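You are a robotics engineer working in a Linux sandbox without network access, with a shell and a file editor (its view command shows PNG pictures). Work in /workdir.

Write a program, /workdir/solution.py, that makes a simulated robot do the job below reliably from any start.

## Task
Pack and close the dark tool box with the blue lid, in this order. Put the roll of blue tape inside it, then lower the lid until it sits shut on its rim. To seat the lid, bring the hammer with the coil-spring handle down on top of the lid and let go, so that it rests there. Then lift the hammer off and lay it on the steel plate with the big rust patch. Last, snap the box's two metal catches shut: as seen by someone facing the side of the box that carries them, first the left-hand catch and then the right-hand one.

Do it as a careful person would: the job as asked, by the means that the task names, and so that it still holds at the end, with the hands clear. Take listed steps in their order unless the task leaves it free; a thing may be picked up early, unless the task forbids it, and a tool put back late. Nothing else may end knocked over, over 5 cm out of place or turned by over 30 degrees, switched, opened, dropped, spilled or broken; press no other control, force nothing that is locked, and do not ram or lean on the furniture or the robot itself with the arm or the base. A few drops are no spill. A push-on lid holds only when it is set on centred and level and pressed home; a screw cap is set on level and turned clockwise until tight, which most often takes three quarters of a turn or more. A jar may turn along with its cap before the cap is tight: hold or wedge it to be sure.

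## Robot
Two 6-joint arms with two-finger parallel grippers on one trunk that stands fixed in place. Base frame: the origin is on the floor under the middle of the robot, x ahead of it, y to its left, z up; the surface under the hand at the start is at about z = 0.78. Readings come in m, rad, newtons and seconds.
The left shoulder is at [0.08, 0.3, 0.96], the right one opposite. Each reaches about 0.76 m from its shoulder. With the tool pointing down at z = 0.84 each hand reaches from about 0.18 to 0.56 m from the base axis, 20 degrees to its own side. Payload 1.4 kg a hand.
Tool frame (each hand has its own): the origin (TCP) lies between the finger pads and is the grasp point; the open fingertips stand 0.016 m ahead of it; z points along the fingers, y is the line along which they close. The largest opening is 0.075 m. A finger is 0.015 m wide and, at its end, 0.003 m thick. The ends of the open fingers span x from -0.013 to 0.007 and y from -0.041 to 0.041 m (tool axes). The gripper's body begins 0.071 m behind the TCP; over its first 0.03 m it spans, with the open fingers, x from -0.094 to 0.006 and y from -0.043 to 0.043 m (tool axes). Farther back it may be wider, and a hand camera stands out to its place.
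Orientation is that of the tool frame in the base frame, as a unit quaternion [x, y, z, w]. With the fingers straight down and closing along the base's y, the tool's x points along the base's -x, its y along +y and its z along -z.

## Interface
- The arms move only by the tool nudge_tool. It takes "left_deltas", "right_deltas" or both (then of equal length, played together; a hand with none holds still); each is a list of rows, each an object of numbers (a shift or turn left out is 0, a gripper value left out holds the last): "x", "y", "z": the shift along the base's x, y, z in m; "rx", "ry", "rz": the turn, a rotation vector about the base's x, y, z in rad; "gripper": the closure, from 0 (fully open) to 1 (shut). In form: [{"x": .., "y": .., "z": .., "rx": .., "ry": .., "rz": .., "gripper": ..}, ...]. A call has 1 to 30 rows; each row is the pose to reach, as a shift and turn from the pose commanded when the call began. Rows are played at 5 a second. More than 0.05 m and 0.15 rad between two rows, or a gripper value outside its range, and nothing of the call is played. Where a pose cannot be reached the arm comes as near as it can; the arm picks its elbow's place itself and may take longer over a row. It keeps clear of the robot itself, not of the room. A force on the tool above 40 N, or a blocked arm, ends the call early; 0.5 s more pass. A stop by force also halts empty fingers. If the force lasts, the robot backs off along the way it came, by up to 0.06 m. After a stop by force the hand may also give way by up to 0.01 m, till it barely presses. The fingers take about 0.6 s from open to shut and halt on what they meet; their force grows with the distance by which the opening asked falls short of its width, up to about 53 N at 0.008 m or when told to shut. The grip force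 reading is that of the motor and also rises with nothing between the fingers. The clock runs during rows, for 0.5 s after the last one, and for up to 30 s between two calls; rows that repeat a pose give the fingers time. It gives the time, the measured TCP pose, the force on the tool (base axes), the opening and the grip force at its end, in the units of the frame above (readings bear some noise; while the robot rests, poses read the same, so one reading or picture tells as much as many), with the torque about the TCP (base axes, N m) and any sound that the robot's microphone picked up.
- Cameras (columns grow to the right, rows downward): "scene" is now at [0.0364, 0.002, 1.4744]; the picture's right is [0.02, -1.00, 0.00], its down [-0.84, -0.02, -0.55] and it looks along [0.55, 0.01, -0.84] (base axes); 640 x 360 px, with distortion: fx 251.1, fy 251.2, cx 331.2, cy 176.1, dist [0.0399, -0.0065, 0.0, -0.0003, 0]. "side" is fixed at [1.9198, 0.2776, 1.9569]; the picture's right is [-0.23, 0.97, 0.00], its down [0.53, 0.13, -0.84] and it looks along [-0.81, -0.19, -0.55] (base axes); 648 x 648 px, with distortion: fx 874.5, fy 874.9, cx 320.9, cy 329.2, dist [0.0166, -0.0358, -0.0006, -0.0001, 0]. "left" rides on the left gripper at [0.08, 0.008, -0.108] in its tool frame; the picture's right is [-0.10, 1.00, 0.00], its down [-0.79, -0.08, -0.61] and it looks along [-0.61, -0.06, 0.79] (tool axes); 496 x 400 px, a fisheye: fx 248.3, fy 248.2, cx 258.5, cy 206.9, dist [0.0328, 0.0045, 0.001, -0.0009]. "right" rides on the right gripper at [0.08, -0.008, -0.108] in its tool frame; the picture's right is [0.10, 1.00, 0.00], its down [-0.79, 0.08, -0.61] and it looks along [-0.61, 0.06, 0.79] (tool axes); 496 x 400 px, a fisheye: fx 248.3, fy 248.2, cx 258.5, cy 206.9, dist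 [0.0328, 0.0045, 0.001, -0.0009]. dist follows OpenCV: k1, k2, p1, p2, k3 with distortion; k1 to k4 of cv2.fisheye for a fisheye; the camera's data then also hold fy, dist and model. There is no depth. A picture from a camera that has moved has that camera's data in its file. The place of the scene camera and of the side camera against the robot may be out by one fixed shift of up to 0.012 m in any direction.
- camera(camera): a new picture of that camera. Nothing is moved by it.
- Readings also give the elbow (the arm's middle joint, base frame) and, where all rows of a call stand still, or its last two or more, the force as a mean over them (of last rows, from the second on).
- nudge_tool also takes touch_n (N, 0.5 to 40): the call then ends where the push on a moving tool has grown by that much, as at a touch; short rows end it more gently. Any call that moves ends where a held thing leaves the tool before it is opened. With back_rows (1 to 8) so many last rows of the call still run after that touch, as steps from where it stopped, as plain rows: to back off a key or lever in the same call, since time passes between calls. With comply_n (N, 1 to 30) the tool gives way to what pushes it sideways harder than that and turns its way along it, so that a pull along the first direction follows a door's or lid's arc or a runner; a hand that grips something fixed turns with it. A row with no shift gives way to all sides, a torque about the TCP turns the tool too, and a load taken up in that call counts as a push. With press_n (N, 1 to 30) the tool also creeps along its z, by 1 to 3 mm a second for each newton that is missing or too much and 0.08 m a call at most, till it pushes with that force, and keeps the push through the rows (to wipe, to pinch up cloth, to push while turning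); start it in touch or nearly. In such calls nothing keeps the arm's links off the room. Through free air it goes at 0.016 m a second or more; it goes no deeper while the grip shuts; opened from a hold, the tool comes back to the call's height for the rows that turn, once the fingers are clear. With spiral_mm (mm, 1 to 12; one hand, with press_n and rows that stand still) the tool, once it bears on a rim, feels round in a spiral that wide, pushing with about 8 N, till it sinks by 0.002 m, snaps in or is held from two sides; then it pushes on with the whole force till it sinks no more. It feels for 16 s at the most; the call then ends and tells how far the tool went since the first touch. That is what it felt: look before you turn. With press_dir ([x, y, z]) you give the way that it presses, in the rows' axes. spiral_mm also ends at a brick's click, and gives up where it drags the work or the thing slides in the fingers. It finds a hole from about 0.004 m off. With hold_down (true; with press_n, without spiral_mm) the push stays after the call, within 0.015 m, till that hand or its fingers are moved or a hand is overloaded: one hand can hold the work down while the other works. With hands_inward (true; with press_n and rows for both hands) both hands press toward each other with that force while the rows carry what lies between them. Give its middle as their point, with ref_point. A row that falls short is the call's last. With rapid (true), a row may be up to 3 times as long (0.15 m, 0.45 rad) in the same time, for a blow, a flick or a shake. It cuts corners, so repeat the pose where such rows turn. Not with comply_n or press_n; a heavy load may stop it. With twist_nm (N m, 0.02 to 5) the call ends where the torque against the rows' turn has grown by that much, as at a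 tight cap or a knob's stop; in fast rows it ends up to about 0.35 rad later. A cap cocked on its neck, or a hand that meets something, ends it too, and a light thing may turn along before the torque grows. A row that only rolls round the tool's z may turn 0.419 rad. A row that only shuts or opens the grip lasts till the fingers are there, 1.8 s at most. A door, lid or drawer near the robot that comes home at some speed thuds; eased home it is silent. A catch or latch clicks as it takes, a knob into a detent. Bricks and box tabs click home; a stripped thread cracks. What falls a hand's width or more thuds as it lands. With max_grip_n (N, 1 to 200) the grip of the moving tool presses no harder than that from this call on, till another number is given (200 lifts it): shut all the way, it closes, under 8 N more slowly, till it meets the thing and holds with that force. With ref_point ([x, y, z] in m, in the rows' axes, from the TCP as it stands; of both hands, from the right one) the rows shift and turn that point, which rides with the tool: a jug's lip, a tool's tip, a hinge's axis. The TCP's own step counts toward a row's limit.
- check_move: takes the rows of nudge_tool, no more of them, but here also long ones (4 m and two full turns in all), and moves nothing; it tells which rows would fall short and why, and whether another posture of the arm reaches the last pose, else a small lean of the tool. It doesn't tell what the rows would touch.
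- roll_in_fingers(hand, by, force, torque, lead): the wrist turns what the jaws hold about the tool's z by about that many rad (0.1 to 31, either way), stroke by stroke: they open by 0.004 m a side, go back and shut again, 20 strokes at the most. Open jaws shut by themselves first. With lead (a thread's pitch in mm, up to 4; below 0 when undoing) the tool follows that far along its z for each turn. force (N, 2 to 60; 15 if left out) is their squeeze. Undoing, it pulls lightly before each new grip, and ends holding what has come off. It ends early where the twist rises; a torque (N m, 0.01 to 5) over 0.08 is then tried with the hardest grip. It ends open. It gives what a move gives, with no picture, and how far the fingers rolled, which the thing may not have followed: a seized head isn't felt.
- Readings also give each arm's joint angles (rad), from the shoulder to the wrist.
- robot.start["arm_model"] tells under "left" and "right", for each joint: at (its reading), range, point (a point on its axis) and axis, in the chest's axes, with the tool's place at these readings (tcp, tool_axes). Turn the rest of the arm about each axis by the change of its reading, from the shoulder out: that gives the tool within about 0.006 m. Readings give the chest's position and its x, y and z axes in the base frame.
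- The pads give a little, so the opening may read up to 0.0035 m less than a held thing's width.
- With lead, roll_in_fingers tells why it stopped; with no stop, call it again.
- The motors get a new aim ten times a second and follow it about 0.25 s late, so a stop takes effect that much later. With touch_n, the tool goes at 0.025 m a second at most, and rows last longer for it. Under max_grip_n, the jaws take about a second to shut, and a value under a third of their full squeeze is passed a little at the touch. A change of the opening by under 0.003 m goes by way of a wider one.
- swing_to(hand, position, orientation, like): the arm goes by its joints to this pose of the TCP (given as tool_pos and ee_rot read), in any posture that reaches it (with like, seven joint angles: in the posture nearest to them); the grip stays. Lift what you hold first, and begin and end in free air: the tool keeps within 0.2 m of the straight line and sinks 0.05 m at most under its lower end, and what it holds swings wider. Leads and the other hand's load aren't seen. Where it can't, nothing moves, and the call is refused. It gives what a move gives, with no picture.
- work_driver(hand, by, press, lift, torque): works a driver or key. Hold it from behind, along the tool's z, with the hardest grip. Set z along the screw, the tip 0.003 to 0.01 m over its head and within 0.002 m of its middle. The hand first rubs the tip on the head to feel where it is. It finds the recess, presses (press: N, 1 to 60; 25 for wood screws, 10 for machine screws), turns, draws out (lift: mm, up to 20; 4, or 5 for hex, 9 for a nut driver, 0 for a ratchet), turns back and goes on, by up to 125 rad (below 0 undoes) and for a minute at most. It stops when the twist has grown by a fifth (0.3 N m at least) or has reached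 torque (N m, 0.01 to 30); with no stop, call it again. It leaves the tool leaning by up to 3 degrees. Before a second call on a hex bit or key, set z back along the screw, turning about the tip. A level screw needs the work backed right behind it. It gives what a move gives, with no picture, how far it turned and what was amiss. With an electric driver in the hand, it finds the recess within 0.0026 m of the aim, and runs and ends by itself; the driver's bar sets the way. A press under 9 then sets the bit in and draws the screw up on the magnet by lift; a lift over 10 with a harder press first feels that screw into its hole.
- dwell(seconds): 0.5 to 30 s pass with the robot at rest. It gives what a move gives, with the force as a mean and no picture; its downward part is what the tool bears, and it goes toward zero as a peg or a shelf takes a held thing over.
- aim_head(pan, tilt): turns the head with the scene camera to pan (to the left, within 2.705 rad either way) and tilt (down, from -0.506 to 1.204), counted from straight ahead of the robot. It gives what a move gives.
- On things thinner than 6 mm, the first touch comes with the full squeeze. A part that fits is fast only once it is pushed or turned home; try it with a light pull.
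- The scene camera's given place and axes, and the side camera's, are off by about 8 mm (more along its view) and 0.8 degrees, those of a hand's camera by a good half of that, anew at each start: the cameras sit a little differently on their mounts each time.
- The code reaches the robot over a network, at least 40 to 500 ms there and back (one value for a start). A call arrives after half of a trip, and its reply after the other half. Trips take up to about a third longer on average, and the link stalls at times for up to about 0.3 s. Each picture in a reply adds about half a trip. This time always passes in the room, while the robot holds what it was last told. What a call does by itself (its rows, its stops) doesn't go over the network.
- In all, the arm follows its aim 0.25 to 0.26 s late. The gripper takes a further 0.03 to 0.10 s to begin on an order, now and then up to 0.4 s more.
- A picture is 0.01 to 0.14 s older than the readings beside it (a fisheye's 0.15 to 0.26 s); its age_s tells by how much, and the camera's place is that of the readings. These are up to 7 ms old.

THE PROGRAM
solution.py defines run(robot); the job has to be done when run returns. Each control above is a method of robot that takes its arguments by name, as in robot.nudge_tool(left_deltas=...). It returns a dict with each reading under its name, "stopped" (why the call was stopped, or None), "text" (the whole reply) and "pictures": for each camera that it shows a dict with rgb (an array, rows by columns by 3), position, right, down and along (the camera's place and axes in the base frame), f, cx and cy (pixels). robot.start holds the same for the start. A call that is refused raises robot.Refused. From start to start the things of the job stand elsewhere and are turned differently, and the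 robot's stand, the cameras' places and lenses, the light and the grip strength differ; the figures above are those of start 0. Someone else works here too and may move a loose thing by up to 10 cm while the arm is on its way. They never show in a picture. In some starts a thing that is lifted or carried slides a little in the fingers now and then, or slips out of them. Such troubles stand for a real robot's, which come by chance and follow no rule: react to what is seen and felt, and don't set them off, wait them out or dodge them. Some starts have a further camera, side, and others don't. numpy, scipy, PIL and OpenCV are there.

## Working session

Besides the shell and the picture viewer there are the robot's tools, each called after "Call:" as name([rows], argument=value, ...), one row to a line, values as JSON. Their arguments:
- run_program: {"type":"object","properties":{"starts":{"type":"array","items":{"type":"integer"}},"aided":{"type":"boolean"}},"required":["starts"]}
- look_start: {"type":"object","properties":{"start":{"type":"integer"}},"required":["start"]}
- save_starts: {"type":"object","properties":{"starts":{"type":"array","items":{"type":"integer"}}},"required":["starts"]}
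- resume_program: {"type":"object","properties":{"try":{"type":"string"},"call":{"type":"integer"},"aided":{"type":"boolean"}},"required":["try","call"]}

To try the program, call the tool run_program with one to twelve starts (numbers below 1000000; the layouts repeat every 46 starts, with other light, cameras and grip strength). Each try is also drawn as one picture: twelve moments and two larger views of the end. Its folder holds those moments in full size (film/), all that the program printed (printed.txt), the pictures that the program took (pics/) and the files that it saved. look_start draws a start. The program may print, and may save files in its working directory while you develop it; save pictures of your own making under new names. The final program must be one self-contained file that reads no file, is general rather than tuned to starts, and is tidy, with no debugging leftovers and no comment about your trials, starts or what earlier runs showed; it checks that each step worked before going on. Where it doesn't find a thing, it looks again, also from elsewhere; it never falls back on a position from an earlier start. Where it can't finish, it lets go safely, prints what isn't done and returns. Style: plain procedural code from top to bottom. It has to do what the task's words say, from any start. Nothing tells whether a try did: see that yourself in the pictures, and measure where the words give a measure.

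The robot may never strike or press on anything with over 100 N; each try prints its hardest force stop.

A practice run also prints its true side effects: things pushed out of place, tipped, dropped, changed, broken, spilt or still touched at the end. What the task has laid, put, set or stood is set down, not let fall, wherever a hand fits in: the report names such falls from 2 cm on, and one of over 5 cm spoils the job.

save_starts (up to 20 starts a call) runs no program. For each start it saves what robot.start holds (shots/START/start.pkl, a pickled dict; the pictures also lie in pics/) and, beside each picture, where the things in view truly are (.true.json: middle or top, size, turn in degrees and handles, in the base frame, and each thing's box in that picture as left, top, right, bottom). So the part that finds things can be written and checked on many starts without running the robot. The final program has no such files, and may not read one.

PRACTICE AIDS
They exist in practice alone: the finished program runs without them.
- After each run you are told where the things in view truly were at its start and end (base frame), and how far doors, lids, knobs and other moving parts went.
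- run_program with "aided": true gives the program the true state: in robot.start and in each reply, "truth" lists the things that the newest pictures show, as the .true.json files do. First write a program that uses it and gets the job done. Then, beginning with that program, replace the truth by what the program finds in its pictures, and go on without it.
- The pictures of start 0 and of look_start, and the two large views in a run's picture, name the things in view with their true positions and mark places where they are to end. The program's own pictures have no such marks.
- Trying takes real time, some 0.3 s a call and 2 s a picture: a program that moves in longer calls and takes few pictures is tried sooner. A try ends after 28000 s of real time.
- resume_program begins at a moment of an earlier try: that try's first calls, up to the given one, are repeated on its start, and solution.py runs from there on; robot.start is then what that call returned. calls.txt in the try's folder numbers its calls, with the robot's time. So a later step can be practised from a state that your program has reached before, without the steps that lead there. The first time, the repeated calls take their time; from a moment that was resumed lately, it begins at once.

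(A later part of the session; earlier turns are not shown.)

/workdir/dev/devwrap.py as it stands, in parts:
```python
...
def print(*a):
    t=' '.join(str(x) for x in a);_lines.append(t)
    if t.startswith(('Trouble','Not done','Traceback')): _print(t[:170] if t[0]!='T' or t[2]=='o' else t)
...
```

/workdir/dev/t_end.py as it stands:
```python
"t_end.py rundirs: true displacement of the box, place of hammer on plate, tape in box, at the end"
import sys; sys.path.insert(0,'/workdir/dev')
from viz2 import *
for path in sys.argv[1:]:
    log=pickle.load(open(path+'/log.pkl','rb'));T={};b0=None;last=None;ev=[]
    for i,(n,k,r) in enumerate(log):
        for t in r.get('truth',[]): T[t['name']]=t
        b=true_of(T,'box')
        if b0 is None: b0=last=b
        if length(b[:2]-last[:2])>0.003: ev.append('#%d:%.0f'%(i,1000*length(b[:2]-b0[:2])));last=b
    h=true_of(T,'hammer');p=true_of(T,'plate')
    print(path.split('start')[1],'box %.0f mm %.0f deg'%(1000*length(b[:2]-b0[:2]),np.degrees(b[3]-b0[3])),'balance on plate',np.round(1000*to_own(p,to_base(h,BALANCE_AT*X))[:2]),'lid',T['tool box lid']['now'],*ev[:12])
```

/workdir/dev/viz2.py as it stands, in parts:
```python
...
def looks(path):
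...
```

```bash
cd /workdir; cat dev/src/60_plans.py dev/src/70_finding.py
```

```text
# ---------------------------------------------------------------- choosing grips and places

def astride(heading, pitch, tilt):
    """The tool with its fingers on either side of a level bar: pitched towards the bar's heading, tilted about it."""
    return turn(2, heading) @ turn(0, tilt) @ turn(1, -pitch) @ DOWN


def hold_of(name, choice):
    """The tool's place and axes in a loose thing's own frame, with the fingertips down on what the thing lies on.

    The choice for the tape holds side, pitch and heading; for the hammer it holds side, pitch, tilt and place.
    """
    side = np.where(choice[..., 0] < 0, -1, 1)
    if name == "tape":
        rot = astride(choice[..., 2], choice[..., 1], 0.0)
        return side[..., None] * (TAPE_OUTER + TAPE_INNER) / 2 * rot[..., 1] + 0.017 * Z, rot
    rot = astride(np.where(side < 0, np.pi, 0), choice[..., 1], choice[..., 2])
    return stack(choice[..., 3], 0, SHAFT_HEIGHT) - (0.005 + 0.006 * np.abs(choice[..., 2:3])) * rot[..., 2], rot


def tool_at(pose, hold):
    return to_base(pose, hold[0]), turn(2, pose[..., 3]) @ hold[1]


def backed_off(hand, tcp, rot):
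    """The tool's pose once it is drawn out along its fingers, and somewhat upward."""
    return raised(hand, tcp - 0.04 * rot[:, 2], rot, 0.05)


def level_with(tcp, rot, by):
    """A point behind the tool at the same height."""
    return tcp - by * unit(rot[..., 2] * [1, 1, 0])


def over_box(w, pose, margin=0.0):
    return np.all(np.abs(to_own(w["box"], pose[..., :3])[..., :2]) < BOX_HALF + margin, -1)


def headroom(w, pose):
    """How far a thing at a pose is lifted before it is carried: off the lid, out of the box, or off the bench."""
    return np.where(pose[..., 2] > BENCH + BOX_HEIGHT, 0.065, np.where(over_box(w, pose), BOX_HEIGHT + 0.03, 0.085))


def above(hand, pose, hold, rise):
    """The tool's pose at a height over a hold on a thing, leant further where the elbow would straighten.

    A straight arm can't tell the forces on it.
    """
    tcp, rot = raised(hand, *tool_at(pose, hold), rise)
    rots = leant(hand, tcp, rot, np.linspace(0, 0.2, 21))
    return tcp, rots[np.minimum(joint_angles(hand, tcp, rots)[1], 0.018).argmax()]


def poised(w, hand, pose, hold):
    """The tool's pose at full headroom over a hold on a thing."""
    return above(hand, pose, hold, headroom(w, pose))


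def leant(hand, tcp, rot, angle):
    """The tool's axes when it leans away from the shoulder by an angle, which eases the reach."""
    lean = angle[..., None] * unit(np.cross(tcp - ARM_ROOT[hand], Z))
    return Rotation.from_rotvec(lean.reshape(-1, 3)).as_matrix().reshape(lean.shape + (3,)) @ rot


def raised(hand, tcp, rot, rise):
    """A pose of the tool above another. Higher up it leans more."""
    rise = np.asarray(rise)
    return tcp + rise[..., None] * Z, leant(hand, tcp, rot, 2.2 * excess(rise - 0.025))


def visit_cost(w, hand, pose, hold, blocks, opening):
    """How awkward it is to come down to a hold on a thing at a pose. The top is reached before the hand has looked."""
    tcp, rot = tool_at(pose, hold)
    rises = np.array([[0.0], [0.025], [0.06], [1.0]]).clip(0, headroom(w, pose))
    doubts = np.array([0, 0, 0, 0.012])[:, None, None]
    return awkwardness(hand, *raised(hand, tcp, rot, rises), tool_balls(opening), blocks, doubts).max(0)


def hammer_hold_cost(choice):
    """Near the point of balance, with the camera well clear of the coil or the head, and little tilt."""
    point, rot = hold_of("hammer", choice)
    gap = distance_to(hammer_blocks(np.zeros(4)), point + apply(rot, CAMERA)) - 0.022
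    return (100 * excess(0.012 - gap) + 30 * excess(0.028 - gap) + 0.3 * ((choice[:, 3] - BALANCE_AT) / 0.025) ** 2
            + 1.5 * choice[:, 2] ** 2 + 0.2 * choice[:, 1] ** 2)


def cheapest(plans):
    return min(plans, key=lambda plan: plan.cost)


def plan_tape(w):
    """The hand, its grip on the wall of the roll, and the roll's place in the box."""
    blocks = obstacles(w, ["tape"])
    walls = [(centre, axes, half + 0.005) for centre, axes, half in box_blocks(w, w["lid"])]

    def place(rows):
        return stack(rows[..., 3], rows[..., 4], BOX_FLOOR, rows[..., 5] - rows[..., 2])

    def cost(rows):
        hold = hold_of("tape", rows)
        return (visit_cost(w, hand, w["tape"], hold, blocks, OPENING["tape"]) + 0.2 * rows[:, 1] ** 2 + 5 * np.abs(rows[:, 4])
                + visit_cost(w, hand, within(w["box"], place(rows)), hold, walls, 0.036))

    plans = []
    for hand, side in itertools.product(HANDS, (-1, 1)):
        row, value = minimise(cost, [side, -0.45, -3.6, -0.12, -0.025, -2.4], [side, 0.8, 3.6, 0.1, 0.025, 2.4], 60, 60, 1800)
        plans.append(Plan(value, hand, hold_of("tape", row), place(row), hold_of("tape", row)))
    return cheapest(plans)


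def balanced_on(x, y, z, yaw):
    """The hammer's pose with its point of balance over a point."""
    return stack(x - BALANCE_AT * np.cos(yaw), y - BALANCE_AT * np.sin(yaw), z, yaw)


def unsteadiness(pose):
    """0 where the hammer, at a pose in the box's frame, has head and coil well on the lid and keeps off the bar."""
    def beyond(points, margin):
        own = to_base(pose[:, None], np.array(points, float))[..., :2]
        return excess(np.abs(own) - (BOX_HALF - margin)).sum((1, 2))

    bar = block(np.zeros(4), [0, 0, 0], [0.083, BAR_HALF[1], 1])
    gap = distance_to([bar], to_base(pose[:, None], hammer_line())).min(1)
    bearing, ends = [[HEAD_AT, 0, 0], [-0.04, 0, 0]], [[COIL_FROM, 0, 0], [HEAD_AT, -0.04, 0], [HEAD_AT, 0.04, 0]]
    return 100 * beyond(bearing, 0.02) + 15 * beyond(bearing, 0.04) + 3 * beyond(ends, 0.01) + 100 * excess(0.032 - gap)


def plan_carry(w, hand, support, low, high, level, place_cost, then=None):
    """Plans, one for each quarter turn, to take the hammer to a place (within bounds, at a level) on a support.

    The hammer may be set down rolled a little. If another hand is to take it on from there, that must be easy too.
    """
    blocks = obstacles(w, ["hammer"])

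    def place(rows):
        return balanced_on(rows[..., 0], rows[..., 1], level, rows[..., 2])

    def rolled(rows):
        return hold_of("hammer", rows[..., 4:8] + stack(0, 0, rows[..., 3], 0))

    def cost(rows):
        goal = within(support, place(rows))
        total = (visit_cost(w, hand, w["hammer"], hold_of("hammer", rows[:, 4:8]), blocks, OPENING["hammer"])
                 + visit_cost(w, hand, goal, rolled(rows), blocks, 0.025)
                 + hammer_hold_cost(rows[:, 4:8]) + 2 * np.abs(rows[:, 3]) + place_cost(place(rows)))
        if then is not None:
            total += visit_cost(w, then, goal, hold_of("hammer", rows[:, 8:]), blocks, OPENING["hammer"])
            total += hammer_hold_cost(rows[:, 8:])
        return total

    holds = 1 if then is None else 2
    bests = [minimise(cost, [*low, yaw - 0.9, -0.25] + holds * HOLD_LOW, [*high, yaw + 0.9, 0.25] + holds * HOLD_HIGH,
                      50, 45 * holds, 1200) for yaw in np.radians([0, 90, 180, 270])]
    return [Plan(value, hand, hold_of("hammer", row[4:8]), place(row), rolled(row)) for row, value in bests]


def crowding(w, pose, clutter):
    """How near the hammer, at a pose, comes to the box and to other things on the bench."""
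    parts = to_base(pose[:, None], hammer_line())
    return 50 * excess(0.055 - distance_to(obstacles(w, ["hammer"]), parts).min(1)) + 1.5 * clutter(parts).max(1)


def plan_seating(w, hands=HANDS):
    """The hammer's way onto the lid, to a place where the right hand can take it."""
    return cheapest(plan for hand in hands
                    for plan in plan_carry(w, hand, w["box"], [-0.18, -0.08], [0.0, 0.08], BOX_HEIGHT + LID_HEIGHT,
                                           unsteadiness, "right" if hand == "left" else None))


def plan_relay(w, clutter):
    """The hammer's way to a place beside the box, within the bench as it is known, for the right hand to go on from."""
    sides = ConvexHull(np.vstack([w["bench"], to_base(w["hammer"], hammer_line()), to_base(w["box"], body_solid())])[:, :2])

    def place_cost(place):
        goal = within(w["box"], place)
        bearing = to_base(goal[:, None], stack([HEAD_AT, -0.08], 0, 0))[..., :2]
        outside = (bearing @ sides.equations[:, :2].T + sides.equations[:, 2]).max((1, 2))
        return crowding(w, goal, clutter) + 100 * excess(outside + 0.01)

    plans = plan_carry(w, "left", w["box"], [-0.45, -0.1], [-0.1, 0.35], 0.0, place_cost, "right")
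    onward = [plan_seating({**w, "hammer": within(w["box"], plan.place)}, ["right"]) for plan in plans]
    return cheapest(plan._replace(cost=max(plan.cost, seating.cost)) for plan, seating in zip(plans, onward))


def plan_laying(w, clutter):
    """The hammer's way onto the plate, with its middle and its point of balance near the plate's, by choice lengthwise."""
    def place_cost(place):
        off = length(to_base(place, 0.7 * BALANCE_AT * X)[:, :2])
        return crowding(w, within(w["plate"], place), clutter) + 0.4 * np.sin(place[:, 3]) ** 4 + 30 * off

    return cheapest(plan_carry(w, "right", w["plate"], [-0.012, -0.012], [0.012, 0.012], PLATE_HEIGHT, place_cost))


def lid_grip(box, angle, choice):
    """The tool's pose on the lid's bar. A choice holds the place along it, pitch, and tilt when open, ajar and shut."""
    shares = [np.interp(angle, [0, 0.7, LID_AJAR, LID_OPEN], knots) for knots in ([0, 0, 0, 1], [0, 0, 1, 0], [1, 0, 0, 0])]
    tcp = to_base(box, on_lid(angle, BAR + stack(choice[..., 0], 0, 0)))
    return tcp, astride(box[3], choice[..., 1], angle + choice[..., 2:] @ shares)


def plan_lid(w):
    """The right hand's grip on the bar, for the whole way down."""
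    balls, others = tool_balls(0.045)[16:], obstacles(w, ["box"])
    stations = [(w["lid"], STANDOFF), (w["lid"], 0), (LID_AJAR, 0), (1.05, 0), (0.7, 0), (0.35, 0), (0, 0)]

    def cost(choices):
        costs = []
        for angle, back in stations:
            tcp, rot = lid_grip(w["box"], angle, choices)
            costs.append(awkwardness("right", tcp - back * rot[..., 2], rot, balls, box_blocks(w, angle) + others))
        return np.max(costs, 0) + np.mean(costs, 0) + choices[:, 2:] ** 2 @ [0.8, 5, 2]

    return minimise(cost, [-0.045, 0, -0.8, -0.4, -0.1], [0.03, 0.85, 0.1, 0.2, 0.8], 40, 35, 300)


def push_poses(box, stroke, choice):
    """The tool's places, from a standoff on, and its axes, for the foremost corner of its fingertips to follow a stroke.

    The stroke is given in the box's frame. A choice holds a shift along the box, and the tool's heading, dip and roll.
    """
    shift, heading, dip, roll = choice.T
    own = turn(2, heading) @ turn(1, dip - np.pi / 2) @ DOWN @ turn(2, roll)
    corner = apply(own, np.array([-0.003, 0, FINGERTIP])) - stack(shift, 0.01 * np.abs(own[..., 1, 0]), 0)
    tcps, rot = [to_base(box, point - corner) for point in stroke], turn(2, box[3]) @ own
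    return np.array([level_with(tcps[0], rot, STANDOFF)] + tcps), rot


def plan_push(w, stroke, pushed):
    """The left hand's posture for a stroke. Once the stroke has begun, the obstacles are those of `pushed`."""
    before, balls = obstacles(w), tool_balls(0.0)

    def cost(choices):
        tcps, rot = push_poses(w["box"], stroke, choices)
        costs = np.r_[awkwardness("left", tcps[:2], rot, balls, before),
                      awkwardness("left", tcps[2:5], rot, balls, pushed, 0.008)]
        return costs.max(0) + 2 * excess(choices[:, 2] - 0.35) + 0.4 * (1 + np.sin(choices[:, 1])) - 20 * choices[:, 0]

    return minimise(cost, [-0.012, -1.7, -0.1, -2.0], [0.0, 0.0, 0.7, 2.0], 50, 50, 1200)


def plan_catch(w, side):
    flipped = {**w, "open catches": [other for other in w["open catches"] if other != side]}
    return plan_push(w, CATCH_PIVOTS[side] + CATCH_STROKE, obstacles(flipped))


def plan_turning(w, side):
    """The least angle, of a few degrees, by which the box must be turned for the left hand to get at a catch with ease."""
    far_end = BOX_HALF[0] * X
    for angle in np.radians([0, 4, 7, 10]):
        turned = within(w["box"], np.r_[far_end - turn(2, angle) @ far_end, angle])
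        if plan_catch({**w, "box": turned}, side)[1] < 0.35:
            break
    return angle



# ---------------------------------------------------------------- finding things

def views(w):
    """Pictures of the bench for as long as more are wanted: from the head, turned several ways, then from the hands."""
    pan, tilt = w["robot"].start["head pan, tilt"]
    for aside in (0.0, 0.45, -0.45):
        if abs(w["reading"]["head pan, tilt"][0] - pan - aside) > 0.1:
            w["reading"] = w["robot"].aim_head(pan=pan + aside, tilt=tilt)
        yield look(w, "scene")
    for hand, side in zip(HANDS, (1, -1)):
        for x, y in ((0.36, 0.2), (0.36, 0.45), (0.5, 0.3)):
            go(w, hand, np.array([x, side * y, BENCH + 0.36]), astride(0.0, 0.75, 0.0))
            yield look(w, hand)


def find_box(w):
    """Find the box and the angle of its lid. Gives the picture that shows it."""
    for pic in views(w):
        fits = []
        for lid in sorted((0.0, 1.2, 1.4, 1.6, LID_OPEN), key=lambda angle: abs(angle - w["lid"])):
            if not fits or fits[0][1] < 0.8:
                fits.append((*fit_box(pic, spot_box(pic, lid), lid)[:2], lid))
        pose, score, lid = max(fits, key=lambda fit: fit[1])
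        if score > 0.6:
            w["box"], w["lid"] = np.r_[pose[:2], BENCH, pose[3]], lid
            return pic
    raise Unfinished("the tool box can't be found")


def find(w, name):
    """Find a loose thing, on the bench or in or on the box. Gives the picture that shows it.

    A doubtful find is taken only once other views have shown nothing better.
    """
    spot = {"tape": spot_tape, "hammer": spot_hammer, "plate": spot_plate}[name]
    finds = []
    for count, pic in enumerate(views(w)):
        finds.append((*spot(without_box(w, pic), np.array([0.52, 0, BENCH]), 0.7), pic))
        if name != "plate":
            level = BOX_FLOOR if w["lid"] > 0 else BOX_HEIGHT + LID_HEIGHT
            finds.append((*spot(pic, w["box"][:3] + level * Z, 0.2), pic))
        if w[name] is not None:
            pose, rating = spot(pic, w[name][:3], 0.04)
            finds.append((pose, rating + 0.2, pic))
        pose, rating, pic = max(finds, key=lambda found: found[1])
        if rating > max(0.8 - 0.05 * count, 0.6):
            w[name] = pose
            return pic
    raise Unfinished("the %s can't be found" % name)


def sight(w, camera, name, shift=0.018, reach=0.035):
    """Look closely at a thing whose place is known to within a shift. Gives the pose to aim that camera's hand at.

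    A thing seen beyond some reach from its place counts as moved, which calls for a new plan. With each mishap it gets
    likelier that the hand is off instead.
    """
    pic, believed = look(w, camera), w[name]
    on_box = over_box(w, believed, 0.02)
    if not on_box:
        pic = without_box(w, pic)
    edges_of, twist, enough = {"box": (partial(box_edges, lid=w["lid"]), 0.04, 0.45),
                               "tape": (tape_edges, 1e-4, 0.5),
                               "hammer": (partial(hammer_edges, on_box=on_box), 0.06, 0.45),
                               "plate": (plate_edges, 0.1, 0.6)}[name]
    guess = believed
    for _ in range(3):
        pose, score, _ = fit_edges(pic, guess, edges_of, shift, twist)
        last, guess = guess, np.r_[pose[:2], believed[2], pose[3]]
        if length(guess[:2] - last[:2]) < 1.3 * shift:
            break
    if score < enough or length(guess[:2] - believed[:2]) > reach + 0.008 * w["mishaps"]:
        raise Unfinished("the %s isn't where it was" % name)
    w[name] = guess
    return pose


def sight_past_load(w, hand, name):
    """Look at the box or the plate. Where the hand's load hides it, what the head has seen of it must serve."""
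    try:
        return sight(w, hand, name, 0.01)
    except Unfinished:
        return sight(w, "scene", name) if name == "box" else w[name]


def get_bearings(w):
    """Find the box and clear the arms away. The box's shape, and a closer look, tell how the head's camera is off."""
    find_box(w)
    park(w, *HANDS)
    pic = find_box(w)
    from_head, _, change = fit_box(pic, w["box"], w["lid"])
    go(w, "left", to_base(from_head, np.array([-0.2, 0.13, 0.2])), astride(from_head[3] - 0.4, 0.5, 0.0))
    sight(w, "left", "box", reach=0.07)
    if pic["name"] == "scene":
        w["head turn"] += change[4:] @ pic["axes"]
        w["head shift"] += 0.7 * (w["box"][:3] + HAND_BIAS * Y - from_head[:3]) + change[2] * Z
    park(w, "left")
```

```bash
cd /workdir; cat dev/src/80_steps.py; cat dev/devwrap.py; cat dev/viz2.py
```

```text
# ---------------------------------------------------------------- taking and putting

def check_held(w):
    hand, name, _ = w["held"]
    if not 0.5 < opening_now(w, hand) / THICKNESS[name] < 1.7:
        raise Unfinished("the %s isn't well between the fingers" % name)


def take(w, hand, name, hold):
    """Come down on a loose thing, looking on the way, grip it with the fingertips on its support, and lift it."""
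    grip(w, hand, OPENING[name])
    go(w, hand, *poised(w, hand, w[name], hold))
    pose = sight(w, hand, name)
    try:
        slide(w, hand, *above(hand, pose, hold, 0.045), tolerance=0.012)
        pose = sight(w, hand, name, 0.008)
        tcp, rot = above(hand, pose, hold, 0.022)
        hold = hold[0], turn(2, -pose[3]) @ rot
        slide(w, hand, tcp, rot, tolerance=0.003)
        if not touch_down(w, hand, 3, tcp[2] - 0.022):
            raise Unfinished("the fingers didn't get down beside the %s" % name)
        grip(w, hand, THICKNESS[name] + 0.012)
        press(w, hand, 3, 0.8)
        if not 0.5 < grip(w, hand, 0.0) / THICKNESS[name] < 1.7:
            raise Unfinished("the fingers missed the %s" % name)
        w["held"] = (hand, name, hold)
    finally:
        if w["held"] is None:
            grip(w, hand, OPENING[name])
        slide(w, hand, *poised(w, hand, pose, hold), tolerance=0.015)
    check_held(w)


def set_down(w, pose, hold, anywhere=False):
    """Lower what is held from above a pose until it bears there, let go, and rise again."""
    hand, name, _ = w["held"]
    tcp, rot = above(hand, pose, hold, 0.025)
    try:
        slide(w, hand, *above(hand, pose, hold, 0.055), tolerance=0.012)
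        slide(w, hand, tcp, rot, tolerance=0.008)
        if not touch_down(w, hand, 7, tcp[2] - 0.025) and not anywhere:
            raise Unfinished("the %s didn't come to rest where it should" % name)
        grip(w, hand, THICKNESS[name] + 0.018)
        w["held"], w[name] = None, pose
    finally:
        slide(w, hand, *above(hand, pose, hold, 0.045))
        slide(w, hand, *poised(w, hand, pose, hold), tolerance=0.015)


def move(w, name, support, plan):
    """Take a loose thing to its place in the frame of the box or the plate. The hand stays above it."""
    _, hand, hold, place, (point, rot) = plan
    take(w, hand, name, hold)
    final_hold = point, rot @ hold[1].T @ w["held"][2][1]     # the tool may have leant further than planned
    go(w, hand, *poised(w, hand, within(w[support], place), final_hold))
    check_held(w)
    set_down(w, within(sight_past_load(w, hand, support), place), final_hold)


def recover(w):
    """After a mishap: set what is still held back where it came from, and draw the arms away."""
    if w["held"] is not None:
        hand, name, hold = w["held"]
        if grip(w, hand, 0.0) < 0.003:
            w["held"] = None
        else:
            go(w, hand, *poised(w, hand, w[name], hold))
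            set_down(w, w[name], hold, anywhere=True)
    park(w, *HANDS)


# ---------------------------------------------------------------- the job

def pack_tape(w):
    """Put the roll on the floor of the box. The box's wall may hide it from the head there, so the hand looks."""
    find_box(w)
    find(w, "tape")
    if not over_box(w, w["tape"]):
        w["bench"] = to_base(w["tape"], ring(TAPE_OUTER, 0))
        plan = plan_tape(w)
        move(w, "tape", "box", plan)
        sight(w, plan.hand, "box")
        sight(w, plan.hand, "tape")
        park(w, plan.hand)
        if not over_box(w, w["tape"], 0.025 - TAPE_OUTER):
            raise Unfinished("the tape isn't in the box")


def swing_lid(w, box, choice, start, end, speed):
    tcps, rots = zip(*(lid_grip(box, angle, choice) for angle in np.linspace(start, end, 16)))
    follow(w, "right", np.array(tcps), np.array(rots), speed)


def shut_lid(w):
    """Ease the lid over its dead point with the fingers astride its bar, then grip the bar and lower it to the rim."""
    find_box(w)
    if w["lid"] == 0:
        return
    choice = plan_lid(w)[0]
    grip(w, "right", 0.055)
    tcp, rot = lid_grip(w["box"], w["lid"], choice)
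    go(w, "right", tcp - STANDOFF * rot[:, 2], rot)
    box = sight(w, "right", "box")
    tcp, rot = lid_grip(box, w["lid"], choice)
    try:
        slide(w, "right", tcp - 0.03 * rot[:, 2], rot)
        slide(w, "right", tcp, rot, 0.05)
        ajar = min(LID_AJAR, w["lid"] - 0.05)
        swing_lid(w, box, choice, w["lid"], ajar, 0.04)
        w["lid"] = ajar
        if not 0.015 < grip(w, "right", 0.0, 25) < 0.03:
            raise Unfinished("the lid's bar isn't between the fingers")
        for start, end, speed in ((ajar, 0.4, 0.06), (0.4, 0.2, 0.025), (0.2, -0.03, 0.008)):
            swing_lid(w, box, choice, start, end, speed)
        press(w, "right", 5, 1.2)
        w["lid"] = 0.0
    finally:
        grip(w, "right", 0.045)
        tcp, rot = tool_pose(w, "right")
        slide(w, "right", *backed_off("right", tcp, rot), tolerance=0.02)
    park(w, "right")
    find_box(w)
    if w["lid"] > 0:
        raise Unfinished("the lid isn't shut")


def find_hammer(w):
    """Draw the arms away and find the box and the hammer. Gives the picture that shows the hammer."""
    park(w, *HANDS)
    find_box(w)
    return find(w, "hammer")


def rests_on_lid(w):
    return w["hammer"][2] > BENCH + BOX_HEIGHT and over_box(w, to_base(w["hammer"], BALANCE_AT * X))


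def seat_lid(w):
    """Rest the hammer on the lid. Where one grip won't serve from the bench to the lid, lay it down on the way."""
    clutter = clutter_near(without_box(w, find_hammer(w)), w["box"], w["hammer"])
    if rests_on_lid(w):
        return
    plan = plan_seating(w)
    if plan.cost > 1.1:
        relay = plan_relay(w, clutter)
        if relay.cost < plan.cost - 0.3:
            move(w, "hammer", "box", relay)
            find_hammer(w)
            plan = plan_seating(w)
    move(w, "hammer", "box", plan)
    find_hammer(w)
    if not rests_on_lid(w):
        raise Unfinished("the hammer doesn't rest on the lid")


def lies_on_plate(w):
    """Whether the hammer's point of balance is well within the plate, and its middle too."""
    own = to_own(w["plate"], to_base(w["hammer"], np.array([BALANCE_AT * X, 0 * X])))
    return np.all(np.abs(own[:, :2]) < PLATE_HALF - np.array([[0.025], [0.008]]))


def lay_hammer(w):
    """Take the hammer off the lid and lay it on the plate."""
    find_hammer(w)
    clutter = clutter_near(without_box(w, find(w, "plate")), w["plate"], w["hammer"])
    if not lies_on_plate(w):
        plan = plan_laying(w, clutter)
        if plan.cost > 2 and not rests_on_lid(w):
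            seat_lid(w)                           # it has come to lie beyond the right hand's reach
            plan = plan_laying(w, clutter)
        move(w, "hammer", "plate", plan)
        find_hammer(w)
        find(w, "plate")
        if not lies_on_plate(w):
            raise Unfinished("the hammer doesn't lie well on the plate")
    w["heard"] = ""


def push(w, stroke, choice):
    """Lead the left hand's shut fingertips along a stroke at the box, till it ends, jams or brings a click.

    The soft wrist yields to what it pushes, so the tool is sent on a little at a time from where it has got to.
    Tells whether it got to the end.
    """
    grip(w, "left", 0.0, 20)
    tcps, rot = push_poses(w["box"], stroke, choice)
    go(w, "left", tcps[0], rot)
    box = sight(w, "left", "box")
    tcps, rot = push_poses(box, stroke, choice)
    way = np.r_[0, np.cumsum(length(np.diff(tcps, axis=0)))]
    marks = stack(*(np.interp(np.linspace(0, way[-1], round(way[-1] / 0.006)), way, axis) for axis in tcps.T))
    slide(w, "left", marks[0], rot, tolerance=0.008)
    try:
        progress = []
        while "click" not in w["heard"] and len(progress) < 30:
            gaps = length(marks - tool_pose(w, "left")[0])
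            progress.append(gaps.argmin())
            if progress[-1] == len(marks) - 1:
                return True
            stalled = len(progress) > 7 and progress[-1] <= progress[-8]
            if stalled or w["reading"]["left_contact_force"][2] < -11 or gaps.min() > 0.035:
                break
            slide(w, "left", marks[min(progress[-1] + (2 if gaps.min() < 0.008 else 1), len(marks) - 1)], rot, 0.05)
        return False
    finally:
        tcp = level_with(tool_pose(w, "left")[0], rot, 0.05) + 0.025 * turn(2, box[3])[:, 1]
        slide(w, "left", tcp, rot, tolerance=0.015)


def turn_box(w, angle):
    """Push the box round by a small angle, so that its catches face the left arm better."""
    stroke = np.array([TURNING_SPOT, TURNING_SPOT - angle * (BOX_HALF[0] - TURNING_SPOT[0]) * Y])
    push(w, stroke, plan_push(w, stroke, obstacles(w, ["box"]))[0])
    w["turned"] = True
    park(w, "left")
    find_box(w)


def snap_catch(w, side):
    """Flip a catch up until it clicks. If the arm can't get square to it, first turn the box a little."""
    if "click" not in w["heard"]:
        find_box(w)
        angle = 0 if w["turned"] else plan_turning(w, side)
        if angle > 0:
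            turn_box(w, angle)
        choice, cost = plan_catch(w, side)
        if cost > 3:
            raise Unfinished("the %s catch is out of reach" % side)
        stroke = CATCH_PIVOTS[side] + CATCH_STROKE + w["leverage"] * Y
        w["leverage"] += 0.007                    # after a jam the next stroke runs farther out, after a miss farther in
        if push(w, stroke, choice):
            w["leverage"] -= 0.013
    if "click" not in w["heard"]:
        raise Unfinished("the %s catch hasn't taken" % side)
    w["heard"], w["leverage"] = "", 0.0
    w["open catches"].remove(side)


def attempt(w, aim, step):
    """Do a step and tell whether it went well. Whatever goes wrong, the program must go on to let go safely."""
    try:
        step(w)
        return True
    except Exception as trouble:
        print("Trouble, trying to %s: %s" % (aim, trouble))
        return False


def run(robot):
    w = {"robot": robot, "reading": robot.start, "heard": "", "held": None, "mishaps": 0,
         "head shift": np.zeros(3), "head turn": np.zeros(3),
         "box": None, "tape": None, "hammer": None, "plate": None, "bench": np.zeros((0, 3)),
         "lid": LID_OPEN, "open catches": ["left", "right"], "turned": False, "leverage": 0.0}
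    steps = [("find the tool box", get_bearings), ("put the tape in the box", pack_tape), ("shut the lid", shut_lid),
             ("rest the hammer on the lid", seat_lid), ("lay the hammer on the plate", lay_hammer),
             ("snap the left catch", partial(snap_catch, side="left")),
             ("snap the right catch", partial(snap_catch, side="right")), ("draw the hands clear", recover)]
    for index, (aim, step) in enumerate(steps):
        for mishaps in range(6):
            w["mishaps"] = mishaps
            if attempt(w, aim, step):
                print("Done:", aim)
                break
            for _ in range(3):
                if attempt(w, "let go and draw back", recover):
                    break
        else:
            print("Not done:", "; ".join(aim for aim, _ in steps[index:]))
            return


# ---------------------------------------------------------------- DEV
import pickle as _pk, time as _tm, traceback as _tb, copy as _cp
_CHEAT=False
_print=print;_lines=[]
def print(*a):
    t=' '.join(str(x) for x in a);_lines.append(t)
    if t.startswith(('Trouble','Not done','Traceback')): _print(t[:170] if t[0]!='T' or t[2]=='o' else t)
class _Rec:
    def __init__(s,robot): s.r=robot;s.start=robot.start;s.Refused=robot.Refused;s.log=[];s.notes=[];s.T={};s.add('start',{},robot.start);s.t=0
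    def add(s,n,k,r):
        for t in r.get('truth',[]): s.T[t['name']]=t
        r=dict(r);s.t=r.get('time',getattr(s,'t',0))
        if r.get('pictures'):
            r['pictures']={c:dict(p,rgb=None,png=cv2.imencode('.png',p['rgb'])[1]) for c,p in r['pictures'].items()}
        r.pop('arm_model',None)
        s.log.append((n,k,r))
    def __getattr__(s,n):
        def f(**k):
            r=getattr(s.r,n)(**k);s.add(n,k,r)
            extra={x:r[x] for x in r if x not in s.start and x not in ('taken','truth') and 'joints allow' not in x and 'mean force' not in x and 'the hardest at' not in str(r[x])}
            if r.get('stopped') or extra: print('   #%d'%(len(s.log)-1),(r.get('stopped') or '')[:90],*[str(v)[:110] for v in extra.values()])
            return r
        return f
    def save(s): open('dev.txt','w').write('\n'.join(_lines)+'\n');_pk.dump(s.log,open('log.pkl','wb'));_pk.dump(s.notes,open('notes.pkl','wb'))
_NAMES={'tape':'masking tape','hammer':'chipping hammer','plate':'rusty base plate','box':'tool box'}
def _true(w,name):
    T=w['robot'].T;t=T.get(_NAMES[name])
    if t is None: return None
    if name=='box': return np.array([*t['centre'][:2],BENCH,wrap(np.radians(t['yaw']+180))])
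    return np.array([*t['centre'][:2],BENCH+(BOX_HEIGHT+LID_HEIGHT if t['centre'][2]>0.94 else 0),0 if name=='tape' else np.radians(t['yaw'])])
def _err(w,name,pose):
    t=_true(w,name)
    if t is None or pose is None: return None
    e=pose-t;per=np.pi if name=='plate' else 2*np.pi;e[3]=0 if name=='tape' else (e[3]+per/2)%per-per/2
    return np.round(e*[1000,1000,1000,57.3]).astype(int)
def _at(w): return '#%d t%.0f'%(len(w['robot'].log)-1,w['robot'].t)
_scores=[]
def _spy(name):
    f=globals()[name]
    def g(*a,**k):
        r=f(*a,**k);_scores.append(round(float(r[1]),2));return r
    globals()[name]=g
for _n in ('fit_edges','spot_tape','spot_hammer','spot_plate'): _spy(_n)
def _state(w): return _cp.deepcopy({k:v for k,v in w.items() if k not in('robot','reading')})
_look=look
def look(w,name):
    p=_look(w,name);w['robot'].notes.append((len(w['robot'].log)-1,_doing[0],_state(w)));return p
_doing=['']
def _seeing(fn,name_of):
    f=globals()[fn]
    def g(w,*a,**k):
        name=name_of(a);_scores.clear();bad=None;r=None;_doing[0]=(fn,name,*a[:1])
        try: r=f(w,*a,**k)
        except Unfinished as e: bad=e
        pose=r if fn=='sight' else w[name];e=None if bad else _err(w,name,pose);_doing[0]=''
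        print('  ',_at(w),fn,*a,_scores,'FAILED' if bad else ('err %s'%e if e is not None else 'at %s'%pose),'lid %.2f'%w['lid'] if name=='box' else '')
        if _CHEAT and (bad or (e is not None and np.abs(e[:2]).max()>(35 if fn=="sight" else 45))) and _true(w,name) is not None:
            print('     (truth used)');w[name]=_true(w,name);return w[name] if fn=='sight' else look(w,'scene')
        if bad: raise bad
        return r
    globals()[fn]=g
_seeing('sight',lambda a:a[1]);_seeing('find',lambda a:a[0]);_seeing('find_box',lambda a:'box')
def _plan(fn):
    f=globals()[fn]
    def g(w,*a):
        t=_tm.process_time();r=f(w,*a)
        print('  ',fn,'%.0fs'%(_tm.process_time()-t),*(['%.2f'%r[0],r[1],'hold',r[2][0],r[2][1][:,2],'place',r[3]] if len(r)>2 else ['%.2f'%r[1],r[0]]));return r
    globals()[fn]=g
for _n in ('plan_relay','plan_tape','plan_seating','plan_laying','plan_lid','plan_catch'): _plan(_n)
_press=press
_td=touch_down
def touch_down(w,hand,force,expected):
    a=tool_pose(w,hand)[0];n=len(w['robot'].log);r=_td(w,hand,force,expected);b=tool_pose(w,hand)[0]
    print('  ',_at(w),'touch',force,'calls',len(w['robot'].log)-n,'moved',np.round((b-a)*1000),'z %.4f'%b[2],'above %.0f'%((b[2]-expected)*1000));return r
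_grip=grip
def grip(w,hand,opening,*a):
    r=_grip(w,hand,opening,*a)
    if opening==0: print('  ',_at(w),'shut',hand,r)
    return r
_push=push
def push(w,stroke,choice):
    n=len(w['robot'].log)
    r=None
    try: r=_push(w,stroke,choice);return r
    finally: print('  ',_at(w),'push calls',len(w['robot'].log)-n,'heard',w['heard'],'end',r,'stroke y %.3f'%stroke[0][1])
_pp=plan_path
def plan_path(w,hand,start,goal):
    t=_tm.process_time();r=_pp(w,hand,start,goal);t=_tm.process_time()-t
    if t>2.5: print('  ',_at(w),'path %.1fs'%t)
    return r
_att=attempt
def attempt(w,aim,step):
    def s(w):
        try: step(w)
        except Exception as e:
            if not isinstance(e,(Unfinished,w['robot'].Refused)): print(_tb.format_exc())
            raise
    return _att(w,aim,s)
_run=run
def run(robot):
    np.set_printoptions(precision=3,suppress=True,linewidth=160)
    rec=_Rec(robot)
    try: _run(rec)
    except Exception: print(_tb.format_exc())
    finally: rec.save()
import sys; sys.path.insert(0,'/workdir/dev')
from lib import *
loadsrc(globals());exec(open('/workdir/dev/viz.py').read())
np.set_printoptions(precision=2,suppress=True,linewidth=250)
NAMES={'tape':'masking tape','hammer':'chipping hammer','plate':'rusty base plate','box':'tool box'}
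def looks(path):
    "yield (index, doing, w, raw picture, truth) for each look of a logged run"
    log=pickle.load(open(path+'/log.pkl','rb'));notes={i:(d,s) for i,d,s in pickle.load(open(path+'/notes.pkl','rb'))};T={};reading=None
    for i,(n,k,r) in enumerate(log):
        if 'left_tool_pos' in r: reading=r
        for t in r.get('truth',[]): T[t['name']]=t
        if i in notes:
            d,s=notes[i];w={'head shift':s.get('drift'),'head turn':np.zeros(3),'mishaps':0,**s,'reading':reading};p=dict(r['pictures'][k['camera']]);p['rgb']=cv2.imdecode(p['png'],1);p['name']=k['camera']
            yield i,d,w,p,dict(T)
def true_of(T,name):
    t=T.get(NAMES[name])
    if t is None: return None
    if name=='box': return np.array([*t['centre'][:2],BENCH,wrap(np.radians(t['yaw']+180))])
    return np.array([*t['centre'][:2],BENCH+(BOX_HEIGHT+LID_HEIGHT if t['centre'][2]>0.94 else 0),0 if name=='tape' else np.radians(t['yaw'])])
def err_of(T,name,pose):
    t=true_of(T,name)
    if t is None: return np.zeros(4,int)
    e=pose-t;per=np.pi if name=='plate' else 2*np.pi;e[3]=0 if name=='tape' else (e[3]+per/2)%per-per/2
    return np.round(e*[1000,1000,1000,57.3]).astype(int)
_fe=fit_edges;last={}
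def fit_edges(pic,pose,edges_of,*a,**k):
    r=_fe(pic,pose,edges_of,*a,**k);last.update(pic=pic,pose=pose,edges_of=edges_of,r=r);return r
def replay(w,p,name,*a):
    global look
    look=lambda w,n:prepare(w,n,p)
    try: return sight(dict(w),p["name"],name,*a)
    except Unfinished: return None
if __name__=='__main__':
    ims=[];want=sys.argv[1].split(',')
    for path in sys.argv[2:]:
        for i,d,w,p,T in looks(path):
            if d and d[0]=='sight' and (d[1] in want or str(i) in want):
                replay(w,p,d[1]);r=last['r']
                ims.append(label(draw_fit(last['pic'],last['pose'],r[2],last['edges_of'],1.0),'%s #%d %.2f %s'%(path.split('/')[-1],i,r[1],err_of(T,d[1],r[0]))))
    cv2.imwrite('/workdir/dev/m0.png',tile(ims,4))
```

```bash
cd /workdir; python dev/viz2.py 14,93,99,105,107,116,118,145 runs/016_start41; for s in 31 181 34; do echo == $s; grep -B4 -A6 "^Trouble" runs/016_start$s/dev.txt | cut -c1-150; done; python dev/t_end.py runs/016_*
```

```text
== 31
   #85 t163 find hammer [0.64, 0.9, 0.91] err [-7 -7  0 -1] 
   #86 t163 find plate [0.95] err [ -2 -14   0   3] 
   plan_laying 2s 0.24 right hold [0.041 0.001 0.017] [-0.532 -0.131 -0.837] place [-0.025  0.002  0.008 -0.077]
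   #89 t183 sight right hammer [0.91, 0.86] FAILED 
Trouble, trying to lay the hammer on the plate: the hammer isn't where it was
   #91 t188 find_box [0.92] err [ -3 -15   0   0] lid 0.00
   #92 t188 find hammer [0.63, 0.9, 0.89] err [-7 -9  0 -1] 
   #93 t188 find plate [0.95, 0.94] err [ -2 -17   0   3] 
   plan_laying 2s 0.23 right hold [0.041 0.001 0.017] [-0.533 -0.128 -0.836] place [-0.025  0.001  0.008 -0.031]
   #96 t203 sight right hammer [0.89, 0.83] err [12 25  5  2] 
   #98 t205 sight right hammer 0.008 [0.95] err [ 7 19  7  2] 
== 181
   plan_seating 2s 0.28 right hold [0.042 0.    0.017] [-0.556 -0.073 -0.828] place [-0.026 -0.059  0.177  3.089]
   plan_seating 2s 0.28 right hold [0.042 0.    0.017] [-0.557 -0.067 -0.828] place [-0.026 -0.057  0.177  3.103]
   plan_relay 10s 0.56 left hold [ 0.034 -0.002  0.018] [ 0.177  0.233 -0.956] place [-0.241  0.222  0.     4.015]
   #60 t146 sight left hammer [0.9, 0.89] FAILED 
Trouble, trying to rest the hammer on the lid: the hammer isn't where it was
   #63 t153 find_box [0.82] err [-11  -8   0   1] lid 0.00
   #64 t153 find hammer [0.79, 0.51, 0.68] err [-17 -17   0   2] 
   plan_seating 6s 1.97 left hold [ 0.029 -0.003  0.019] [ 0.293  0.406 -0.866] place [-0.112  0.045  0.177  4.348]
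   plan_seating 2s 1.00 right hold [0.029 0.    0.017] [ 0.47  -0.073 -0.88 ] place [-0.141 -0.044  0.177  1.103]
   plan_seating 2s 1.00 right hold [0.029 0.    0.017] [ 0.469 -0.087 -0.879] place [-0.141 -0.038  0.177  1.099]
   plan_seating 2s 0.28 right hold [0.043 0.    0.017] [-0.558 -0.067 -0.827] place [-0.026 -0.058  0.177  3.089]
== 34
   #80 t178 find_box [0.88] err [ 3 -6  0 -1] lid 0.00
   #81 t178 find hammer [1.0, 0.6, 1.0] err [  4 -13  -2  -4] 
   plan_seating 6s 0.19 right hold [0.039 0.    0.016] [-0.451 -0.002 -0.893] place [-0.025 -0.059  0.177  3.086]
   #84 t199 sight right hammer [0.82, 0.74] FAILED 
Trouble, trying to rest the hammer on the lid: the hammer isn't where it was
   #86 t206 find_box [0.88] err [ 3 -6  0 -1] lid 0.00
   #87 t206 find hammer [1.0, 0.6, 1.0] err [ 5 -9 -2 -4] 
   plan_seating 5s 0.19 right hold [0.04  0.    0.016] [-0.469 -0.002 -0.883] place [-0.022 -0.059  0.177  3.086]
   #90 t224 sight right hammer [0.87, 0.76] err [ 0 26 10 -1] 
   #92 t226 sight right hammer 0.008 [0.82] err [-2 27 10  0] 
   #95 t232 touch 3 calls 2 moved [  1.   2. -20.] z 0.8089 above 2
181 box 10 mm -1 deg balance on plate [ 8. 10.] lid -0.0 #45:5 #47:10
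31 box 9 mm -2 deg balance on plate [  3. -10.] lid -0.0 #45:9
32 box 1 mm 0 deg balance on plate [  2. -11.] lid -0.0
33 box 1 mm 0 deg balance on plate [-14.   1.] lid -0.0
34 box 1 mm 0 deg balance on plate [-20.  -1.] lid -0.0
35 box 5 mm -1 deg balance on plate [-0. -7.] lid -0.0 #46:5
37 box 1 mm 0 deg balance on plate [ -1. -16.] lid -0.0
38 box 1 mm 0 deg balance on plate [ 0. -1.] lid -0.0
39 box 8 mm -2 deg balance on plate [ -7. -13.] lid -0.0 #46:4 #98:8
41 box 0 mm 0 deg balance on plate [-22.   8.] lid -0.0
```

View /workdir/dev/m0.png

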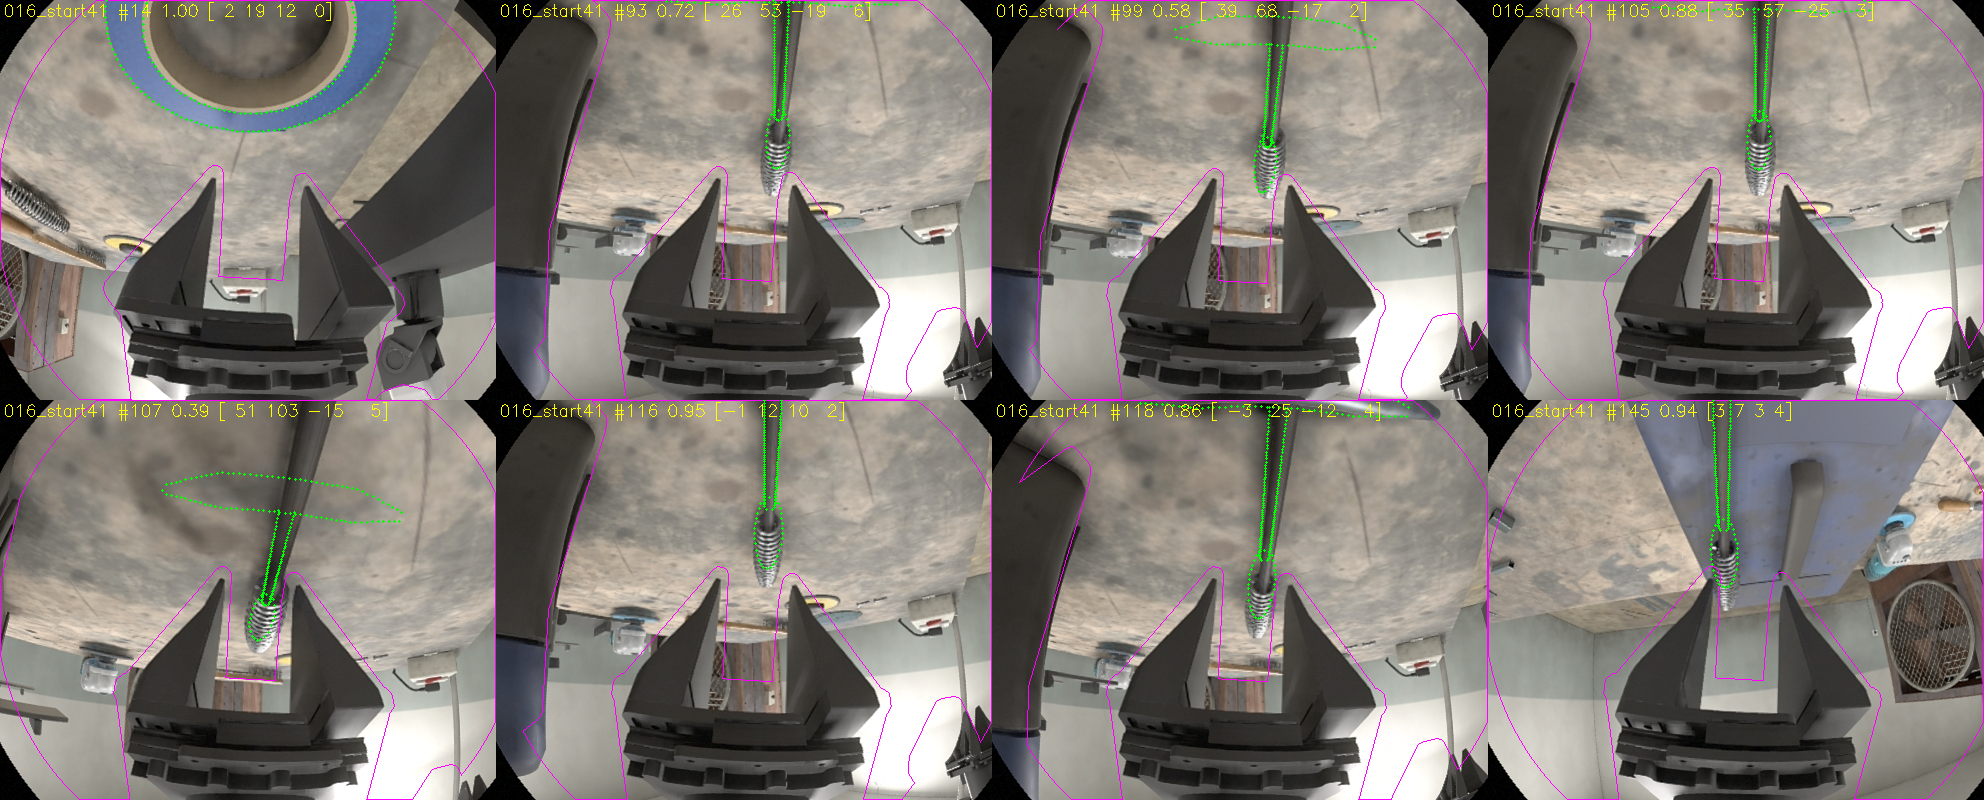

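```bash
cd /workdir; cat dev/lib.py | head -40; cat dev/ed.py; cat > dev/t_slide.py <<'E'
import sys; sys.path.insert(0,'/workdir/dev')
exec(open('/workdir/dev/viz2.py').read().split("if __name__")[0])
import glob
cases=[]
for path in sorted(glob.glob('/workdir/runs/01[3-6]_*')):
    try:
        prev=None
        for i,d,w,p,T in looks(path):
            if d and d[0]=='sight' and d[1]=='hammer':
                cases.append((path.split('/')[-1],i,w,p,T,prev is not None and i-prev<=4));prev=i
    except Exception as e: print(path,e)
pickle.dump(cases,open('/tmp/hcases.pkl','wb'));print(len(cases),sum(c[-1] for c in cases))
E
python dev/t_slide.py
```

```text
import json,pickle,glob,numpy as np,cv2
from scipy.spatial.transform import Rotation as Rot
def truth(s):
    T={}
    for f in sorted(glob.glob(f'/workdir/shots/{s}/pics/*.true.json')):
        for t in json.load(open(f))['things']: T.setdefault(t['name'],t)
    return T
def start(s): return pickle.load(open(f'/workdir/shots/{s}/start.pkl','rb'))
def project(c,P):
    P=np.asarray(P,float); d=P-np.asarray(c['position'])
    x=d@np.asarray(c['right']);y=d@np.asarray(c['down']);z=d@np.asarray(c['along'])
    k=c['dist']
    if c['model']=='fisheye':
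        r=np.hypot(x,y)+1e-12; t=np.arctan2(r,z);t2=t*t
        s=t*(1+t2*(k[0]+t2*(k[1]+t2*(k[2]+t2*k[3]))))/r; a=x*s;b=y*s
    else:
        x=x/z;y=y/z;r2=x*x+y*y;s=1+r2*(k[0]+r2*(k[1]+r2*k[4]))
        a=x*s+2*k[2]*x*y+k[3]*(r2+2*x*x);b=y*s+k[2]*(r2+2*y*y)+2*k[3]*x*y
    return np.stack([c['f']*a+c['cx'],c['fy']*b+c['cy']],-1)
def loadpic(path):
    c=json.load(open(path.replace('.png','.json')))
    c['rgb']=cv2.imread(path)[:,:,::-1].copy()
    for k in ('position','right','down','along','dist'): c[k]=np.array(c[k])
    return c
def rect(c,o,e1,e2,r1,r2,res,grid=0.02,g=0.7):
    a=np.arange(r1[0],r1[1],res);b=np.arange(r2[1],r2[0],-res)
    A,B=np.meshgrid(a,b)
    uv=project(c,np.asarray(o)+A[...,None]*np.asarray(e1)+B[...,None]*np.asarray(e2)).astype(np.float32)
    im=cv2.remap(np.ascontiguousarray(c['rgb'][:,:,::-1]),uv[...,0],uv[...,1],cv2.INTER_CUBIC)
    im=np.clip(255*(im/255.)**g,0,255).astype(np.uint8)
    if grid:
        for x in np.arange(np.ceil(r1[0]/grid),r1[1]/grid):
            for y in np.arange(np.ceil(r2[0]/grid),r2[1]/grid):
                cv2.circle(im,(int(round((x*grid-r1[0])/res)),int(round((r2[1]-y*grid)/res))),3 if (x%5==0 and y%5==0) else 1,(0,0,255) if x==0 or y==0 else (0,255,255),-1)
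    return im
def boxframe(T):
    b=T['tool box'];y=np.radians(b['yaw']+180)
    l=T['tool box lid']
    d=np.array(b['centre'][:2])-np.array(l['pivot'][:2])
    if 'left tool box catch' in T and 'right tool box catch' in T:
H='/workdir/dev/src/10_head.py';A='/workdir/dev/src/20_arm.py';P='/workdir/dev/src/30_pictures.py';T='/workdir/dev/src/35_things.py';M='/workdir/dev/src/50_motion.py';L='/workdir/dev/src/60_plans.py';F='/workdir/dev/src/70_finding.py';S='/workdir/dev/src/80_steps.py'
ALL=[H,A,P,T,M,L,F,S]
def sub(a,b,n=1):
    hits=[p for p in ALL if a in open(p).read()]
    if not hits or (n==1 and (len(hits)>1 or open(hits[0]).read().count(a)>1)): print('!! NOT APPLIED (%d files):'%len(hits),a[:90]);return
    for p in hits:
        s=open(p).read();open(p,'w').write(s.replace(a,b))
def between(a,b,new):
    "replace from the start of a up to the start of b (None: end of file)"
    hits=[p for p in ALL if a in open(p).read()]
    if len(hits)!=1: print('!! NOT APPLIED',a);return
    s=open(hits[0]).read();i=s.index(a);j=len(s) if b is None else s.index(b,i+1);open(hits[0],'w').write(s[:i]+new+s[j:])
def func(name,new):
    "replace a whole top-level function"
    import re
    hits=[p for p in ALL if '\ndef %s('%name in open(p).read()]
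    if len(hits)!=1: print('!! NOT APPLIED',name);return
    s=open(hits[0]).read();i=s.index('\ndef %s('%name)+1;m=re.search(r'\n\n\n(?=[^\s])',s[i:]);j=len(s) if m is None else i+m.start()
    if new.strip(): s=s[:i]+new.strip('\n')+(s[j:] if m else '\n')
    else: s=s[:i]+s[j+3:] if m else s[:i].rstrip('\n')+'\n'
    open(hits[0],'w').write(s)
283 121
```

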